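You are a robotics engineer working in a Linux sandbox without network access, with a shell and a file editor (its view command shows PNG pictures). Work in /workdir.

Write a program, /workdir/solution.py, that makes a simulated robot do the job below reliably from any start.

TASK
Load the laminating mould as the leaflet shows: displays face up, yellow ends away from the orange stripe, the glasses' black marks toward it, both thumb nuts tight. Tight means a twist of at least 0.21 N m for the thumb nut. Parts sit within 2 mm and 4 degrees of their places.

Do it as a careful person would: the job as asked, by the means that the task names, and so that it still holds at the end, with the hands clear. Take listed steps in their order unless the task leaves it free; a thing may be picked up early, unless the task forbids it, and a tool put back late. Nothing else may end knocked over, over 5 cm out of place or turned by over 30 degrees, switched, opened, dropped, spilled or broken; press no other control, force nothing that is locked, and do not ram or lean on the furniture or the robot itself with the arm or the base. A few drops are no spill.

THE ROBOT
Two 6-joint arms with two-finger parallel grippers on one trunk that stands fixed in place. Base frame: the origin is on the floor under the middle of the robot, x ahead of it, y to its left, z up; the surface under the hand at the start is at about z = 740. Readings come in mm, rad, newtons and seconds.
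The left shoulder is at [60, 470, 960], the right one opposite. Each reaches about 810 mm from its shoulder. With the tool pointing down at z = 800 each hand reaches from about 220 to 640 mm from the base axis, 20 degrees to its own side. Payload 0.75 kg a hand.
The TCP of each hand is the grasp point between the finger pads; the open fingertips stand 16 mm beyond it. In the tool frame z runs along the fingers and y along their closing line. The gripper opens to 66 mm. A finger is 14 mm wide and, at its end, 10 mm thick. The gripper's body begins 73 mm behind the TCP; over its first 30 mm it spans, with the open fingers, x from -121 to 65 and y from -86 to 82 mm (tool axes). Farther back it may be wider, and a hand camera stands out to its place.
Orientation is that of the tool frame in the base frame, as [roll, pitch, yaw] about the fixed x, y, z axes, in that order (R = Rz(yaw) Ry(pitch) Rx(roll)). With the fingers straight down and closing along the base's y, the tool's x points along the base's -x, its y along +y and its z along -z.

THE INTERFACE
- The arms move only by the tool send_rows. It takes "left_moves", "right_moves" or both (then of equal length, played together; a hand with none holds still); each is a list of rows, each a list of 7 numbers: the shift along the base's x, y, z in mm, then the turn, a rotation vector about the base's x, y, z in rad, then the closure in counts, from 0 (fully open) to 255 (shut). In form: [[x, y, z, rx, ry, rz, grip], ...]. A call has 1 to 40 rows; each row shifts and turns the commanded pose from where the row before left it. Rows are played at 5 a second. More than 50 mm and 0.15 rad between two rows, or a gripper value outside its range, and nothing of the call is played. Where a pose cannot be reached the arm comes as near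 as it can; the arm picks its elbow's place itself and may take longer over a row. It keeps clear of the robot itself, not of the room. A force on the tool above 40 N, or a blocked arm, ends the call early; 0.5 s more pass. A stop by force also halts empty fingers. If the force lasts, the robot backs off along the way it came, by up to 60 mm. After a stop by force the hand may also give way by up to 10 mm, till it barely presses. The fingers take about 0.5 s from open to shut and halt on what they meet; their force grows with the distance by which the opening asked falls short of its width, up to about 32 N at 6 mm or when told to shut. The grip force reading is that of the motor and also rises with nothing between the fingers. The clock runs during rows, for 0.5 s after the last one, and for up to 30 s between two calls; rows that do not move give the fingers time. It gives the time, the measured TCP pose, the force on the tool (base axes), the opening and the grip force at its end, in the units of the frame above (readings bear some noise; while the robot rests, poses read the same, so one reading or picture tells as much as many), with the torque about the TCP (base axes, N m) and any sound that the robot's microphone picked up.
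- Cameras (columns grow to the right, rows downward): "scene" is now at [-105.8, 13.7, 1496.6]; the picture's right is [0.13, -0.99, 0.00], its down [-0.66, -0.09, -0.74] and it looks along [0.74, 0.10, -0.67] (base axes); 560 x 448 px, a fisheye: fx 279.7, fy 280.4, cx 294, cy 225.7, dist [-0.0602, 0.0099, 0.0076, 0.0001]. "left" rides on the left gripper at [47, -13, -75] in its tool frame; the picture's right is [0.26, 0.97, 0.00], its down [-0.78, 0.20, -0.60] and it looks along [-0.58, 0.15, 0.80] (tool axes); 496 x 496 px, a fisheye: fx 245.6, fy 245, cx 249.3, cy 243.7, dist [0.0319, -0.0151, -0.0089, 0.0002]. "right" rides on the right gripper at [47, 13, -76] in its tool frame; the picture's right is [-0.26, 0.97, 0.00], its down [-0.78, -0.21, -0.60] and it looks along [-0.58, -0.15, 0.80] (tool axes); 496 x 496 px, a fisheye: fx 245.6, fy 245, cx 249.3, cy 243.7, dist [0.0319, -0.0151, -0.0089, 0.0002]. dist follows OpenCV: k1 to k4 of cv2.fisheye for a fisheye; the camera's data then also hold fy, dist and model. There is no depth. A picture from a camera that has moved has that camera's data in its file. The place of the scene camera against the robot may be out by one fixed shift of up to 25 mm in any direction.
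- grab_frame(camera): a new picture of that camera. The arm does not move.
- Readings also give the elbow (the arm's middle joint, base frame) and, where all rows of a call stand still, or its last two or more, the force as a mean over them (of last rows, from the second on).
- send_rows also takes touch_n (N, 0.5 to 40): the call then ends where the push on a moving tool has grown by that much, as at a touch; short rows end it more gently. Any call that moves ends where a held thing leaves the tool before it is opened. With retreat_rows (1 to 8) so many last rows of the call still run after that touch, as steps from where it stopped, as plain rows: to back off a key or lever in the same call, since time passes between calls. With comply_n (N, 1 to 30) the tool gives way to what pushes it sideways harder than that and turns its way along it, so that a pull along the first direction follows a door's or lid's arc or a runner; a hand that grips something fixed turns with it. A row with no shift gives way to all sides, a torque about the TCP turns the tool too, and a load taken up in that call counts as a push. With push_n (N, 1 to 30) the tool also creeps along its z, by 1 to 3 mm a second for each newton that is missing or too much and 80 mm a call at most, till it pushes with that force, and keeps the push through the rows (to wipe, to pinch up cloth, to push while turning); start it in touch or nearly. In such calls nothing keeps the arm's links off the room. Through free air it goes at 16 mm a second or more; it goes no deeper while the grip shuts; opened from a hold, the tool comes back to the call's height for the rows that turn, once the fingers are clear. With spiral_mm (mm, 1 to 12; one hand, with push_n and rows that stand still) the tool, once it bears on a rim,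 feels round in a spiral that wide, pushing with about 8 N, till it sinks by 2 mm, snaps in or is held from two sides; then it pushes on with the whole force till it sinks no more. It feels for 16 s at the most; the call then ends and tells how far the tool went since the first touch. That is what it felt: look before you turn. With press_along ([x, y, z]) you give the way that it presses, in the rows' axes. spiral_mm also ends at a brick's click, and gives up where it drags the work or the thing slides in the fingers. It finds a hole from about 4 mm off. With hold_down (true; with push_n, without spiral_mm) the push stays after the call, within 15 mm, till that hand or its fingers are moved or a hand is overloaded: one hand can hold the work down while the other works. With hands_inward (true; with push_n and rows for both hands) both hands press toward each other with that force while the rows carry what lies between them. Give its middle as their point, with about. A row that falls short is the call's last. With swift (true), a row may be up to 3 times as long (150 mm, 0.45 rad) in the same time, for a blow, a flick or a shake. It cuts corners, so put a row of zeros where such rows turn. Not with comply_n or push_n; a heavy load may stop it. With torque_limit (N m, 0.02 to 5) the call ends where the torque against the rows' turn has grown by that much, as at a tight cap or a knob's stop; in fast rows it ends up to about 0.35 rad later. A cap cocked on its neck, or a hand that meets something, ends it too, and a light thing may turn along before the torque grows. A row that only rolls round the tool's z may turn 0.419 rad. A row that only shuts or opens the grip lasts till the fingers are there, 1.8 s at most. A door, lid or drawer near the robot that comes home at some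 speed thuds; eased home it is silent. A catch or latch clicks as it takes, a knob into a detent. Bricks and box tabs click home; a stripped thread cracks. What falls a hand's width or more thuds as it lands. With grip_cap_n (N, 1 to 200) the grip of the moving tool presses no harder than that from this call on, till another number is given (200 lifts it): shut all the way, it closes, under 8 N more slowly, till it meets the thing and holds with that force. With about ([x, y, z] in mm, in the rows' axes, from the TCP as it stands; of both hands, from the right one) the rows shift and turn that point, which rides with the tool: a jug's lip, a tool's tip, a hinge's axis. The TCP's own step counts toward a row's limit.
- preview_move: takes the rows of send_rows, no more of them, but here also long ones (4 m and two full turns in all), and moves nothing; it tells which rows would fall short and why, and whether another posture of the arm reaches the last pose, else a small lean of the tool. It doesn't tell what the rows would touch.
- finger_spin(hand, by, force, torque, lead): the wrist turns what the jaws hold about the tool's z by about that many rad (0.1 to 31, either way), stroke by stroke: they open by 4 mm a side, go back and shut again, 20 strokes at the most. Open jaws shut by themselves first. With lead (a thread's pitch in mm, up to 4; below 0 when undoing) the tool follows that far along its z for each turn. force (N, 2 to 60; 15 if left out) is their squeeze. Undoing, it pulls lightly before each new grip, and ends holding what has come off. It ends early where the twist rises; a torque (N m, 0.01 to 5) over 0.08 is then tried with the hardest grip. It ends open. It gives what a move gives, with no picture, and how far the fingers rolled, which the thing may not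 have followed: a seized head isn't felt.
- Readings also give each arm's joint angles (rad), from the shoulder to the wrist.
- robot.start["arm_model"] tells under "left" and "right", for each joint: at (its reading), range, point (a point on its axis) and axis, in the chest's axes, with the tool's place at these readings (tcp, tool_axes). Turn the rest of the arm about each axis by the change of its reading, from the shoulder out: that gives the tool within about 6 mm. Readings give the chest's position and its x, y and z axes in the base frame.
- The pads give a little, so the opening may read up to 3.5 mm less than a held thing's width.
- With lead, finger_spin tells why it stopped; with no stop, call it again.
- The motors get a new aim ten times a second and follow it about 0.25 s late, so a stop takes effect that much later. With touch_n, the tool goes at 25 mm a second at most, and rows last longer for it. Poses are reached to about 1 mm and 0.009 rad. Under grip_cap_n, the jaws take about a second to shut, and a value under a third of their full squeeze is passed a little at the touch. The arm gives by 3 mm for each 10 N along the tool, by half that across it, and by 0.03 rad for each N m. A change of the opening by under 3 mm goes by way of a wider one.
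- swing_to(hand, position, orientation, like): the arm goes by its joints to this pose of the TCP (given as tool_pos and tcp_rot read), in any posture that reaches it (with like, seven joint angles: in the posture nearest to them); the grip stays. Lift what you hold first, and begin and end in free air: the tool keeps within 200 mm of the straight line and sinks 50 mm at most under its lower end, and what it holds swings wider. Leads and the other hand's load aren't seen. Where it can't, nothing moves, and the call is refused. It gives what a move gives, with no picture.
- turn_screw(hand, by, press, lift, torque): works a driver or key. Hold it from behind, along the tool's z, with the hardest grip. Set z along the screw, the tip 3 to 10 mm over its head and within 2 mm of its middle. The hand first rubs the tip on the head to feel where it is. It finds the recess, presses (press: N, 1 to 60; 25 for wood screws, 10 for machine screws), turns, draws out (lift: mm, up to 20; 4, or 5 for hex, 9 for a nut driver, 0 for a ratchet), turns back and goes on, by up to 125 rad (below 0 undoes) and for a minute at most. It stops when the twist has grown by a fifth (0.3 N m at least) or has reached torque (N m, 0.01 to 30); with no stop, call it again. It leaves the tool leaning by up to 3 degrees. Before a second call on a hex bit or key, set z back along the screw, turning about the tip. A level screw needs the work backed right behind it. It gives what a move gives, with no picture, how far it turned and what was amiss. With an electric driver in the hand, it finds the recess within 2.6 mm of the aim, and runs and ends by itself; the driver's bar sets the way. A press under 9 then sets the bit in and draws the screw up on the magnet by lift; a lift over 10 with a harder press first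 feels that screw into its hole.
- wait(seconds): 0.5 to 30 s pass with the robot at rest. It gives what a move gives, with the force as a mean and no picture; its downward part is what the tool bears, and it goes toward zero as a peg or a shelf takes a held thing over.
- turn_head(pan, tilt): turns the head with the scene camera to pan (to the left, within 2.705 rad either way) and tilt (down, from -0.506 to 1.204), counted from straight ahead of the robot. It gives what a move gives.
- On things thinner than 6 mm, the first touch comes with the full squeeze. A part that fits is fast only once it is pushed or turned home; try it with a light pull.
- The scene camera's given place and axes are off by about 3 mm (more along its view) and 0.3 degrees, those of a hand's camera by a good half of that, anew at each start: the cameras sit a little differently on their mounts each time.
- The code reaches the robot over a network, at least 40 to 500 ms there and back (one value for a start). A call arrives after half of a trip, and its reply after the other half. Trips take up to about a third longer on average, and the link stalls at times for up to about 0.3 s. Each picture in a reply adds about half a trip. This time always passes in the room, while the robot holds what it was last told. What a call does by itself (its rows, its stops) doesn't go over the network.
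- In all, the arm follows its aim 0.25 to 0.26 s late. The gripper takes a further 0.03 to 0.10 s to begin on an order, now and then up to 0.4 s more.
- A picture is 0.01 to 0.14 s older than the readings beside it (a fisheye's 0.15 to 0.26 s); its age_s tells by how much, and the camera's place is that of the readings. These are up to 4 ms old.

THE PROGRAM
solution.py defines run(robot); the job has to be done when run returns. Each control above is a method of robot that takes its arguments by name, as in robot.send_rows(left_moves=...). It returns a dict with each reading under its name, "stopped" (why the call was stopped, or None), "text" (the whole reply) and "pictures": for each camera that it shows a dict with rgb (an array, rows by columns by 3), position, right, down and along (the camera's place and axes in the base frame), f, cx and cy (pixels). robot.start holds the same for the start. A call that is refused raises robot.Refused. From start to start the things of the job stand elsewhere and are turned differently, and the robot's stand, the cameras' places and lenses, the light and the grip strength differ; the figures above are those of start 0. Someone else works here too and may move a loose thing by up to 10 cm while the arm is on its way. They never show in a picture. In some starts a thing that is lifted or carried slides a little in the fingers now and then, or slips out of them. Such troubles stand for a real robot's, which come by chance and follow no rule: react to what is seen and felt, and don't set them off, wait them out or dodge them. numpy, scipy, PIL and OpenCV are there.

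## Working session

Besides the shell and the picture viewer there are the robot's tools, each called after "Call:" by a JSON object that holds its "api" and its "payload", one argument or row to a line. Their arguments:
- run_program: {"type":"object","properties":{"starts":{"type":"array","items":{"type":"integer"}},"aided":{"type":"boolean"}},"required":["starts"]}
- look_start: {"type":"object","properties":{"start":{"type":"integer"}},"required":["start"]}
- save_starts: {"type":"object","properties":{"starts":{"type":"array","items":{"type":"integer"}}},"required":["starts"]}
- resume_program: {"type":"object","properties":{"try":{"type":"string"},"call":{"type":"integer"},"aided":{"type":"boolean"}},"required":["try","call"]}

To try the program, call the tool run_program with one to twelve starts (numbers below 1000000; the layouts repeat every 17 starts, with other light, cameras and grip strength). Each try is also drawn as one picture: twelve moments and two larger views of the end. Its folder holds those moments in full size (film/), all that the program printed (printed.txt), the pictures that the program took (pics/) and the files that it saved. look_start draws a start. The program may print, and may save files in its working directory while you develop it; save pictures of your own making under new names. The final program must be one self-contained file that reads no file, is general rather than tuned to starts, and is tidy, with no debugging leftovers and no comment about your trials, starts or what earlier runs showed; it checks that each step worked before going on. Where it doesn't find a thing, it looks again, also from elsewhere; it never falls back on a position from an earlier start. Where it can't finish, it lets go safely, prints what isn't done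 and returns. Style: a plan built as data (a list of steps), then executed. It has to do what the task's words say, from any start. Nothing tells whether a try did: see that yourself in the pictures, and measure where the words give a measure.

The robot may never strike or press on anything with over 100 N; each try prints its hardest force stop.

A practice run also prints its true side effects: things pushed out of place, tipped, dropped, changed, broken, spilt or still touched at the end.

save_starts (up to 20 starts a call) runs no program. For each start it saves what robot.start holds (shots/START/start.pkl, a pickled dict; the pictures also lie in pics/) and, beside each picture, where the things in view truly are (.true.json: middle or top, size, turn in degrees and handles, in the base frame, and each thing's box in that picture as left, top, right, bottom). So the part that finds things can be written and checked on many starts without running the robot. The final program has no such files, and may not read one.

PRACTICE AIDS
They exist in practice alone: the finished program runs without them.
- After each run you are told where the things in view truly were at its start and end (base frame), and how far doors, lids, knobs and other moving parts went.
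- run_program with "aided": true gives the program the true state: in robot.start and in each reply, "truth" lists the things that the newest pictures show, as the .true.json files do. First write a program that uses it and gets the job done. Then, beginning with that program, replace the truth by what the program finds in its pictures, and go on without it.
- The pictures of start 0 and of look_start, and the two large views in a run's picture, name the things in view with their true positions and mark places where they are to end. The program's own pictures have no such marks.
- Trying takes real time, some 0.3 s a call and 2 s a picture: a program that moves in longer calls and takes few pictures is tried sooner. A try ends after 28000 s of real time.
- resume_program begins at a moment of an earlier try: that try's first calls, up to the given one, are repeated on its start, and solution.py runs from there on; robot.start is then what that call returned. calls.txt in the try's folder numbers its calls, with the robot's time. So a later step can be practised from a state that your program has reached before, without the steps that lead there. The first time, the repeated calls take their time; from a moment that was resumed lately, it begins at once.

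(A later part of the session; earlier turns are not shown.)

```bash
cd /workdir && cat dev/aid.py dev/e3.py dev/e5.py dev/cache.py dev/t23.py dev/t27.py dev/rec.py dev/build.py dev/v.py dev/replay.py dev/ba.py
```

```text
KIND={'laminating mould':MOULD,'end guide':GUIDE,'silicone pad':PAD,'bare display':DISPLAY,'cover glass':GLASS,'press plate':PLATE,'thumb nut':NUT}
D6=np.array([1,1,1,57.3,57.3,57.3])
def true_pose(t):
    k=KIND.get(t['name'],REST); T=flat(*t['centre'],np.radians(t['yaw']))@shift(z=-t['size'][2]/2)
    if k not in SHEETS and abs(T[2,3]-740)<1.1: T[2,3]=740
    return T@flat(0,7,0,np.pi) if k is GUIDE else T
def P(x,y,z,yaw=0,pit=0,roll=0): return pose(rot([0,0,yaw])@rot([0,pit,0])@rot([roll,0,0])@DOWN,[x,y,z])
def setup(robot,rest=None):
    B=Bench(robot); B.boards=(740,0)
    for a in B.arms:
        a.sg=np.sign(a.linkage.shoulder[1]); a.home=a.solve(P(270,a.sg*600,1020,a.sg*0.5)); B.travel(a,a.home)
    tr=robot.grab_frame(camera='scene')['truth']
    for t in tr:
        if t['name'] in KIND or 'rest' in t['name']:
            k=KIND.get(t['name'],REST); tl=t['tilt']+0.1
            B.add(k,true_pose(t),spread([4,4,0.6 if k in SHEETS else 0.1],[tl*.7,tl*.7,2]))
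    B.mould=B.things[0]
    return B
def near(B,kind,x,y): return min((t for t in B.things if t.kind is kind),key=lambda t:norm(t.T[:2,3]-[x,y]))
def calibrate(B,a,n=5):
    seen=[]; pts=apply(B.mould.T,lattice((-110,-40,40,110),(-75,0,75),(15,)))
    for k in range(n):
        q=B.best_outlook(a,pts,*((260,330) if k==0 else (170,290)),seen); seen.append(q); B.travel(a,q); B.sight(a,a.picture(),B.mould)
    note(a.error[0]*1000,a.error[2]*1000)
def look(B,a,*things):
    v=a.picture(); tr=REC.log[-1][2].get('truth',[])
    fs=[B.sight(a,v,t) for t in things]
    REC.log[-1][2].update(cam=a.camera()[0],eye=a.eye,gap=a.gap,things=[(t.kind.name,t.T) for t in B.things])
    for t in things:
        c=[x for x in tr if KIND.get(x['name']) is t.kind]
        if c:
            x=min(c,key=lambda x:norm(true_pose(x)[:3,3]-t.T[:3,3])); note('   true',t.kind.name,x['centre'],x['yaw'],x['tilt'],x['foot_top_z'],'est',apply(t.T,t.shape.centre),np.degrees(yaw_of(t.T)),np.degrees(tilt_of(t.T)))
    return fs
def hold_of(y,z,spin,lean,x=0):
    """tool pose in thing frame; lowest fingertip point at height z; spin=0 closes along the thing's y"""
    R=rot([0,0,spin])@rot([0,lean,0])@DOWN
    tips=np.array([[-7,0,16.5],[7,0,16.5]])@R.T
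    return pose(R,np.array([x,y,z])-(tips.mean(0) if abs(lean)<.1 else tips[tips[:,2].argmin()]))
def up(h): return shift(z=h)
def pick(B,a,t,hold,width,gap=66,force=None,press=0,settled=None):
    if a.gap<64: a.jaws(66,3)
    B.travel(a,a.solve(up(50)@t.T@hold)); look(B,a,t)
    h=max(10,t.kind.height-apply(hold,[4,0,16])[2]+6)
    a.follow(a.line(up(h)@t.T@hold),15); look(B,a,t)
    if gap<64: a.jaws(gap,3)
    note('settled',a.settle(up(h)@t.T@hold))
    a.follow(a.line(up(-press)@t.T@hold),8,free=not press); note('down',between(t.T@hold,a.T)*D6,a.reply[a.hand+'_ft_force'])
    if force: a.jaws(0,6,grip_cap_n=force)
    else: a.jaws(max(0,width-8),5)
    note('closed',a.gap,a.reply[a.hand+'_grip_force'],between(t.T@hold,a.T)*D6)
    t.hand_to(a); a.load=t
    if settled is not None: t.local=t.local@hold@inv(settled); hold=settled
    t.loosen(2,2)
    a.follow(a.line(up(25)@a.T),8); note('lifted',a.gap,a.reply[a.hand+'_grip_force']); f=look(B,a,t)[0]; note('inhand',between(inv(hold),t.local)*D6)
    return f and f.share>0.5 and a.gap>width-5
def place(B,a,target,hover,opening,refs=(),press=0,carrier=None):
    t=a.load; l0=t.local
    want=lambda h: up(h)@target()@inv(t.local)
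    B.travel(a,a.solve(want(hover+8))); t.loosen(0.5,0.5); look(B,a,*refs,t); note('slid',between(l0,t.local)*D6)
    a.follow(a.line(want(hover)),10); note('settled',a.settle(want(hover),0.6)); look(B,a,*refs,t); note('settled',a.settle(want(hover),0.6), between(target(),t.T)*D6)
    a.follow(a.line(want(-press)),5,free=not press); note('down',between(target(),t.T)*D6,a.reply[a.hand+'_ft_force']); t.loosen(0.5,1); look(B,a,*refs,t); note('down2',between(target(),t.T)*D6)
    t.hand_to(carrier); a.load=None; t.loosen(1,1); a.jaws(opening,4); note('opened',a.gap)
    a.follow(a.line(up(45)@a.T),10); a.jaws(66,2); look(B,a,*refs,t); note('RESULT',between(target(),t.T)*D6)
def touch(B,a,x,y,z,spin,lean,gap):
    a.jaws(66,2); h=hold_of(y,z,spin,lean,x); B.travel(a,a.solve(up(8)@B.mould.T@h)); look(B,a,B.mould); a.jaws(gap,3)
    a.follow(a.line(up(-4)@B.mould.T@h),4,free=False); e=inv(B.mould.T)@a.T
    note('TOUCH',spin,lean,'gap',a.gap,'height off',e[2,3]-h[2,3],a.reply[a.hand+'_ft_force'])
    look(B,a,B.mould); note('TOUCH seen',(inv(B.mould.T)@a.T)[2,3]-h[2,3])
    a.follow(a.line(up(25)@a.T),8)
def bay(B,side,z): return lambda: B.mould.T@flat(side*BAY,0,z)
def best_spin(a,T,y,z,spins,lean=0,also=None):
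    hs=[hold_of(y,z,s,l) for s in spins for l in np.atleast_1d(lean)]
    return max(hs,key=lambda h:min(0.1,*[a.linkage.room(a.solve(X@h)) for X in ([T] if also is None else [T,also])])+0.01*-h[2,2])

def run(robot):
    B=setup(robot); L,R=B.arms; m=B.mould; c=m.T[:2,3]; H=np.pi/2
    def lost(a,t,T):
        a.jaws(66,3); t.hand_to(None); a.load=None; t.put(T,[6,6,.2],[.1,.1,10])
    if norm(c-[376,-47])<5:     # layout 0
        calibrate(B,R)
        for (x,y),(sx,sy),lean,skew in (((416,-260),(1,1),(0,),0.6),((288,-279),(1,-1),(0,),0),((499,-323),(-1,-1),(.5,-.5),0),((576,-377),(-1,1),(.7,-.7),0)):
            g=near(B,GUIDE,x,y); tg=lambda: m.T@flat(sx*BAY,sy*PIN_Y,DECK,np.pi*(sy>0))
            h=best_spin(R,g.T,0,7,(0,np.pi),lean,also=tg()); note('GUIDE',lean,skew)
            if pick(B,R,g,flat(0,0,0,skew)@h,14.2,gap=34+15*skew,force=20,settled=h) or R.gap>10: place(B,R,tg,15,22,(m,),press=-5,carrier=m)
        B.travel(R,R.home); calibrate(B,L)
        for k,x,y,z in ((DISPLAY,563,95,24),):
            p=near(B,k,x,y); h=best_spin(L,p.T,0,-2,(H,-H),(0.4,-0.4),also=bay(B,-1,z)())
            if pick(B,L,p,h,58,force=10): place(B,L,bay(B,-1,z),15,66,(m,),press=-2,carrier=m)
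    elif norm(c-[376,135])<5:   # layout 1
        calibrate(B,L)
        p=near(B,PLATE,381,405); h=best_spin(L,p.T,0,17,(H,-H),also=m.T)
        if pick(B,L,p,h,19.4,gap=40,force=40) or L.gap>12: place(B,L,bay(B,0,24),26,34,(m,),press=-4,carrier=m)
        B.travel(L,L.home); calibrate(B,R)
        n=near(B,NUT,431,-72); n.local=flat(*n.T[:3,3],-np.pi/2); h=hold_of(0,6,np.pi/2,0)
        if pick(B,R,n,h,30,gap=46,force=15) or R.gap>25:
            want=lambda h: up(h)@m.T@flat(STUD_X,0,53)@inv(n.local)
            B.travel(R,R.solve(want(12))); look(B,R,m,p,n); R.follow(R.line(want(3)),8); look(B,R,m,p,n); note('settled',R.settle(want(3),0.8))
            R.follow(R.line(want(-5)),3,free=False); note('down',between(want(0),R.T)*D6,R.reply['right_ft_force']); look(B,R,m,p,n)
            for k in range(4):
                r=robot.finger_spin(hand='right',by=31,force=15,torque=0.3,lead=1.25); R.take(r); note(r['text'].split('time:')[0],r['text'][-300:],between(want(0),R.T)*D6,R.gap); R.picture()
    else:
        calibrate(B,R)
        g=near(B,GLASS,600,-400); T0=flat(560,-430,740,yaw_of(g.T))
        for k,(lean,y,skew) in enumerate(((0.5,0,0),(0.8,0,0),(0.8,35,0),(0.8,-35,0.22),(0.5,45,-0.22))):
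            h=best_spin(R,g.T,y,0,(H,-H),(lean,-lean)); note('hold',lean,y,skew,h[2,0]); T=g.T.copy(); T=flat(*T[:2,3],740,yaw_of(T))
            if pick(B,R,g,shift(0,y)@flat(0,0,0,skew)@shift(0,-y)@h,58,force=9,press=2,settled=h): place(B,R,lambda:flat(630,-420,740,yaw_of(T0)),6,66,press=0)
            else: lost(R,g,T)
        R.jaws(66,2); h=best_spin(R,g.T,0,1,(0,np.pi),(0.7,-0.7)); h=hold_of(0,1,0.3-yaw_of(g.T),-0.7)
        B.travel(R,R.solve(up(20)@g.T@h)); look(B,R,g); R.jaws(20,3); R.follow(R.line(up(-4)@g.T@h),5,free=False); note('pressed',R.reply['right_ft_force'])
        T=shift(-15,-25)@g.T@flat(0,0,0,0.5); R.follow(R.line(up(-4)@T@h),5,free=False); note('dragged',R.reply['right_ft_force'],T[:2,3],np.degrees(yaw_of(T)))
        R.follow(R.line(up(40)@T@h),8); R.jaws(66,3); g.put(T,[10,10,.2],[.1,.1,15]); look(B,R,g)

def run(robot):
    B=Bench(robot); v=find_mould(B); note('mould',B.mould.T[:3,3],np.degrees(yaw_of(B.mould.T)),'board',None if B.board is None else (B.board[:2,3].round(),np.degrees(yaw_of(B.board)).round(1)))
    for a in B.arms: calibrate(B,a)
    B.board=overview(B,v,BOARD,np.array([600.0, -600.0]), np.array([900.0, 600.0]), (-1.72, -1.42))
    note('mould',B.mould.T[:3,3],np.degrees(yaw_of(B.mould.T)),'board',None if B.board is None else (B.board[:2,3].round(),np.degrees(yaw_of(B.board)).round(1)),B.head.error)
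    global VIEWS,BENCH
    BENCH=B; VIEWS=B.survey(LOW,HIGH); note(len(VIEWS))
"""cached survey states: B,scene,views=load_state(i)"""
import pickle,glob,sys,time,numpy as np
import lib
from lib import *
from replay import Replay,End,fmt
lib.note=lambda *a:None
KINDS=[BOARD,REST,MOULD,GUIDE,PAD,DISPLAY,GLASS,PLATE,NUT]
class P(pickle.Pickler):
    def persistent_id(s,o):
        if isinstance(o,Replay): return ('robot',)
        for k in KINDS:
            if o is k: return ('kind',k.name)
            if o is k.shape: return ('shape',k.name)
class U(pickle.Unpickler):
    def persistent_load(s,p):
        if p[0]=='robot': return None
        k=[k for k in KINDS if k.name==p[1]][0]
        return k if p[0]=='kind' else k.shape
def run_of(i): return glob.glob(f'/workdir/runs/01[12]_start{i}')[0].split('/')[-1]
def load_state(i):
    S=U(open(f'/workdir/cache/{i}.pkl','rb')).load()
    for v in [S[1]]+S[2]+S[3]: v.known_ridges={}
    for t in S[0].things: t.under=[]; t.ends=0.0
    return S
if __name__=='__main__':
  for i in map(int,sys.argv[1:]):
    t=time.process_time(); R=Replay(run_of(i)); B=Bench(R); v=find_mould(B); cv=[]
    for a in B.arms: cv+=calibrate(B,a)
    B.board=overview(B,v,BOARD,np.array([600.0, -600.0]), np.array([900.0, 600.0]), (-1.72, -1.42))
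    V=B.survey(LOW,HIGH)
    truth={}
    for n,kw,r in R.full:
        for x in r.get('truth',[]): truth[(x['name'],tuple(x['centre']))]=x
    for a in B.arms: a.reply=None
    P(open(f'/workdir/cache/{i}.pkl','wb')).dump((B,v,cv,V,list(truth.values()))); print(i,len(cv),len(V),round(time.process_time()-t,1))
from cache import *; from u import sheet; from ba import overlay
exec(open('aid.py').read().split('def P(')[0]); KIND['sheet rest']=REST
verbose='v' in sys.argv
for i in [int(a) for a in sys.argv[1:] if a.isdigit()]:
    B,v,cv,V,tr=load_state(i); t0=time.process_time(); log=[]
    lib.note=lambda *a:(log.append(a[1:3]),verbose and print(fmt(a))) if a[0]=='best' else st.append(fmt(a[1:])) if a[0]=='stack' else None; st=[]
    discover(B,[v]+V,[BOARD],np.array([600.,-900]),np.array([900.,600]))
    discover(B,[v]+V,[PLATE]); t1=time.process_time()
    discover(B,V,SHEETS); discover(B,[v]+V,[REST,GUIDE,NUT])
    G=true_pose([x for x in tr if 'laminating' in x['name']][0])@inv(B.mould.T)
    out=[]; worst=0
    for x in tr:
        k=KIND.get(x['name'])
        if k is None or k is MOULD: continue
        W=true_pose(x); c=B.all(k)
        t=min(c,key=lambda t:askew(k,G@t.T,W)) if c else None
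        if t is None or askew(k,G@t.T,W)>8: out.append('MISS %s %s %s'%(k.name,x['centre'],t and round(askew(k,G@t.T,W)))); continue
        T=G@t.T; worst=max(worst,askew(k,T,W))
        if k in (DISPLAY,GLASS) and abs(wrap(yaw_of(T)-yaw_of(W)))>1: out.append('FLIP '+k.name)
        if k in SHEETS:
            dz=apply(T,t.shape.centre)[2]-x['centre'][2]; dt=np.degrees(tilt_of(T))-x['tilt']
            if 'z' in sys.argv and (abs(dz)>1.3 or abs(dt)>1.5): out.append('%s dz %.1f dt %.1f'%(k.name,dz,dt))
    print(i,'boards',len(B.all(BOARD)),'worst %.1f'%worst,'t %.0f %.0f'%(t1-t0,time.process_time()-t1),'low',['%s %.2f'%l for l in log if l[1]<0.6],out,flush=True)
    if 's' in sys.argv: print(*['   %d '%i+x for x in st],sep='\n',flush=True)
    P(open(f'/workdir/cache/f{i}.pkl','wb')).dump((B,v,[],V,tr)) if [setattr(w,'known_ridges',{}) for w in [v]+V] else 0
from cache import *; from u import sheet
ims=[]
for i in (9,1,15,5):
    B,v,cv,V,tr=U(open(f'/workdir/cache/f{i}.pkl','rb')).load()
    cell=4.0; low=LOW-[40,0]; plan=v.from_above(low,HIGH,TABLE,cell); taken=v.shadows(B.things,low,plan.clear.shape,TABLE,cell)
    d=np.log(plan.smooth+8); near=cv2.dilate(v.shadows([t for t in B.things if t.kind is not BOARD],low,plan.clear.shape,TABLE,cell).astype(np.uint8),np.ones((15,15),np.uint8))>0
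    d=d-np.median(d[near&~taken],0); lum=d.mean(2); ch=norm(d-lum[...,None])
    bare=(ch<0.07)&(np.abs(lum)<0.25)
    ims+=[plan.rgb,np.clip(ch*1500,0,255).astype(np.uint8),np.clip(128+lum*300,0,255).astype(np.uint8),np.dstack([bare,bare,taken]).astype(np.uint8)*255]
sheet([im.swapaxes(0,1)[::-1,::-1] for im in ims],4,'a',scale=1.7)

import pickle as _pickle, time as _time, traceback as _tb
class _Rec:
    def __init__(s,robot): s.robot=robot; s.start=robot.start; s.Refused=robot.Refused; s.log=[('start',{},robot.start)]
    def __getattr__(s,name):
        def call(**kw):
            r=getattr(s.robot,name)(**kw); s.log.append((name,kw,r)); return r
        return call
_run=run
_notes=open('notes.txt','w')
REC=None
def note(*a):
    _notes.write('[%d] '%(len(REC.log)-1)+' '.join(np.array2string(x,precision=2,suppress_small=True,max_line_width=200) if isinstance(x,np.ndarray) else '%.2f'%x if isinstance(x,float) else str(x) for x in a)+'\n'); _notes.flush()
def run(robot):
    global REC
    REC=_Rec(robot)
    try: _run(REC)
    except Exception: print(_tb.format_exc()[-900:])
    finally: _pickle.dump(REC.log,open('log.pkl','wb'))
import glob,sys
parts=[open(f).read() for f in sorted(glob.glob('/workdir/src/[0-8]*.py'))]
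open('/workdir/dev/lib.py','w').write(''.join(parts))
if len(sys.argv)>1:
    open('/workdir/solution.py','w').write(''.join(parts)+''.join(open(f).read() for f in sys.argv[1:]))
"""v.py run call [call...]: pictures with believed things drawn"""
from ba import *
import sys
KN={k.name:k for k in (MOULD,REST,GUIDE,PLATE,NUT,PAD,DISPLAY,GLASS)}
L=pickle.load(open(f'../runs/{sys.argv[1]}/log.pkl','rb')); ims=[]; lab=[]; a=sys.argv[2:]; raw='raw' in a; big='big' in a
calls=[]
for x in a:
    if '-' in x: lo,hi=map(int,x.split('-')); calls+=[i for i in range(lo,min(hi+1,len(L))) if L[i][0]=='grab_frame']
    elif x.isdigit(): calls.append(int(x))
for i in calls:
    n,kw,r=L[i]; v=View(r['pictures'][kw['camera']]); s=2 if big else 1
    if 'eye' in r: mask_gripper(v,r['eye'],r['gap'])
    it=[(KN[k].shape,inv(r['cam'])@T) for k,T in r.get('things',[])] if not raw else []
    ims.append(overlay(v,it,s,cols=((255,0,255),(0,255,0),(0,200,255)))[s*40:s*440]); lab.append(i)
sheet(ims,2 if big else 4,'a',labels=lab)
"""usage: from replay import *; S=load_solution(path); S['_run'](Replay(run))"""
import pickle,glob,numpy as np
class End(BaseException): pass
class Replay:
    Refused=type('Refused',(Exception,),{})
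    def __init__(s,run,stop=None,strict=True):
        s.full=pickle.load(open(f'/workdir/runs/{run}/log.pkl','rb')); s.start=s.full[0][2]; s.log=s.full[:1]; s.stop=stop or len(s.full); s.strict=strict
    def __getattr__(s,name):
        def call(**kw):
            n=len(s.log)
            if n>=s.stop: raise End()
            e=s.full[n]
            if s.strict and (e[0]!=name or set(kw)!=set(e[1])): print('diverged at',n,name,list(kw),e[0],list(e[1])); raise End()
            s.log.append(e); return e[2]
        return call
def fmt(a): return ' '.join(np.array2string(x,precision=2,suppress_small=True,max_line_width=200) if isinstance(x,np.ndarray) else '%.2f'%x if isinstance(x,float) else str(x) for x in a)
def program(run,path=None,stop=None,quiet=True):
    src=open(path or f'/workdir/runs/{run}/solution.py').read().split('\nimport pickle as _pickle')[0]
    import types,sys
    M=types.ModuleType('sol'); sys.modules['sol']=M; G=M.__dict__; exec(compile(src,'sol','exec'),G); R=Replay(run,stop); G['REC']=R
    G['note']=(lambda *a:None) if quiet else (lambda *a:print('[%d]'%(len(R.log)-1),fmt(a)))
    return G,R
from u import *
from lib import *
def darkmask(v):
    d=(cv2.GaussianBlur(v.rgb,(0,0),1.5).max(2)<105).astype(np.uint8)
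    d=cv2.morphologyEx(d,cv2.MORPH_OPEN,np.ones((7,7),np.uint8))
    n,lab=cv2.connectedComponents(d); keep=np.isin(lab,[lab[490,250],lab[2,2],lab[2,-2],lab[-2,2],lab[300,10],lab[350,485]])&(d>0)
    v.clear[cv2.dilate(keep.astype(np.uint8),np.ones((9,9),np.uint8))>0]=0
def match(v,S,T,R,occ=(),minresp=3):
    """T: object in camera"""
    eye=inv(T)[:3,3]; i=S.visible(eye)
    for O,TO in occ:
        i=i[~O.hides(inv(TO)[:3,3],apply(inv(TO)@T,S.points[i]),0)]
    P=apply(T,S.points[i]); u=v.project(P); t=v.project(P+0.1*S.along[i]@T[:3,:3].T)-u
    ok=v.shows(u)&(norm(t)>0.03); i,u,t=i[ok],u[ok],unit(t[ok])
    if len(i)<3: return i,u,u,np.zeros(len(i))
    n=np.c_[-t[:,1],t[:,0]]
    s=np.arange(-R-0.5,R+0.51,0.25)
    prof=sum(v.sample(u[:,None]+s[None,:,None]*n[:,None]+k*t[:,None]) for k in (-1,0,1))/3
    g=norm(prof[:,4:]-prof[:,:-4])/1.73; s=s[2:-2]
    pk=np.zeros_like(g,bool); pk[:,1:-1]=(g[:,1:-1]>=g[:,:-2])&(g[:,1:-1]>g[:,2:])
    sc=np.where(pk,g*np.exp(-0.5*(s/(0.7*R))**2),0); k=np.clip(sc.argmax(1),1,len(s)-2); r=np.arange(len(i))
    a,b,c=g[r,k-1],g[r,k],g[r,k+1]
    off=s[k]+0.25*np.clip(0.5*(a-c)/np.minimum(a-2*b+c,-1e-6),-1,1)
    w=np.where((sc.max(1)>0)&(b>minresp),b/(b+10),0)
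    return i,u+off[:,None]*n,n,w
def bundle(views,Ts,make,par,free,radii,step=2.0,occ=None,fixT=False,priorT=None,verbose=True):
    """make(par)->(solids,marks)"""
    par=dict(par); Ts=[T.copy() for T in Ts]
    for R in radii:
        S=Shape(*make(par),step=step)
        M=[match(v,S,T,R,occ(k,T) if occ else ()) for k,(v,T) in enumerate(zip(views,Ts))]
        for it in range(3):
            S0=Shape(*make(par),counts=S.counts); dS=[]
            for f in free:
                p=dict(par); p[f]+=0.02; dS.append((Shape(*make(p),counts=S.counts).points-S0.points)/0.02)
            nf=len(free); N=nf+6*len(views); H=np.eye(N)*1e-6; H[:nf,:nf]+=np.eye(nf)*0.5; b=np.zeros(N); rs=[]
            for k,(v,T,(i,tg,n,w)) in enumerate(zip(views,Ts,M)):
                if len(i)<3: rs.append(0); continue
                P=S0.points[i]; u=v.project(apply(T,P)); r=((tg-u)*n).sum(1)
                G=np.stack([((v.project(apply(T,P+0.01*e))-u)*n).sum(1)/0.01 for e in np.eye(3)],1)
                J=np.c_[np.array([(G*d[i]).sum(1) for d in dS]).reshape(nf,len(i)).T,G,np.cross(P,G)]
                ww=w/(1+(r/max(0.35,R/5))**2); idx=np.r_[np.arange(nf),nf+6*k+np.arange(6)]
                H[np.ix_(idx,idx)]+=J.T@(J*ww[:,None]); b[idx]+=J.T@(r*ww); rs.append(np.median(abs(r[w>0])))
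                j=idx[nf:]; H[j,j]+=(1e9 if fixT else 1)*np.r_[[0.01]*3,[50]*3]
            d=np.linalg.solve(H,b)
            for f,x in zip(free,d): par[f]+=x
            Ts=[T@nudge(d[nf+6*k:nf+6*k+6]) for k,T in enumerate(Ts)]
    if verbose:
        sd=np.sqrt(np.diag(np.linalg.inv(H)))*0.5
        print({f:'%.2f(%.2f)'%(par[f],s) for f,s in zip(free,sd)}); print(np.round(rs,2))
    return Ts,par
def overlay(v,items,scale=2,crop=None,cols=((255,0,255),(0,255,0),(0,160,255),(255,128,0),(255,0,0),(0,0,255))):
    im=cv2.resize(v.rgb,None,fx=scale,fy=scale,interpolation=cv2.INTER_CUBIC); us=[]
    for k,(S,T) in enumerate(items):
        i=S.visible(inv(T)[:3,3]); u=v.project(apply(T,S.points[i])); u=u[v.shows(u)]; us.append(u)
        for x,y in np.rint((u+0.5)*scale-0.5).astype(int): im[max(y,0):y+1+(scale>2),max(x,0):x+1+(scale>2)]=cols[k%len(cols)]
    if crop:
        c=(us[0].min(0)+us[0].max(0))/2 if len(us[0]) else np.array([248,248]); c=np.clip(c,crop/2,496-crop/2)
        x,y=((c-crop/2)*scale).astype(int); im=im[y:y+int(crop*scale),x:x+int(crop*scale)]
    return im
def ortho(v,T,x0,x1,y0,y1,z,res):
    X,Y=np.meshgrid(np.arange(x0,x1,res),np.arange(y1,y0,-res))
    u=v.project(apply(T,np.dstack([X,Y,X*0+z])))
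    return cv2.remap(v.rgb,u.astype(np.float32),None,cv2.INTER_CUBIC)
def grid(im,x0,x1,y0,y1,res,d=10):
    im=im.copy()
    for x in np.arange(np.ceil(x0/d)*d,x1,d):
        for y in np.arange(np.ceil(y0/d)*d,y1,d):
            cv2.circle(im,(int(round((x-x0)/res)),int(round((y1-y)/res))),2 if x%50==0 and y%50==0 else 1,(255,0,0) if x%50==0 or y%50==0 else (0,200,0),-1)
    return im
from kin import tool as rtool
def hand_views(log,skip=3):
    """views with finger masks, calibrated eye per camera from the start picture"""
    F=frames(log); eye={}
    for f in F[:3]:
        if f['cam']=='scene': continue
        v=View(f['pic']); E=inv(rtool(f['read'],f['cam']))@v.T; A=adjoint(E)
        g=fit(v,finger_lines(66),inv(E),A@spread([1.5,1.5,2.5],0.2)@A.T); eye[f['cam']]=inv(g.T)
    out=[]
    for f in F[skip:]:
        v=View(f['pic']); v.fr=f; v.cam=f['cam']
        if v.cam!='scene': v.eye=eye[v.cam]; mask_gripper(v,v.eye,f['read'][v.cam+'_finger_gap'])
        out.append(v)
    return out
```

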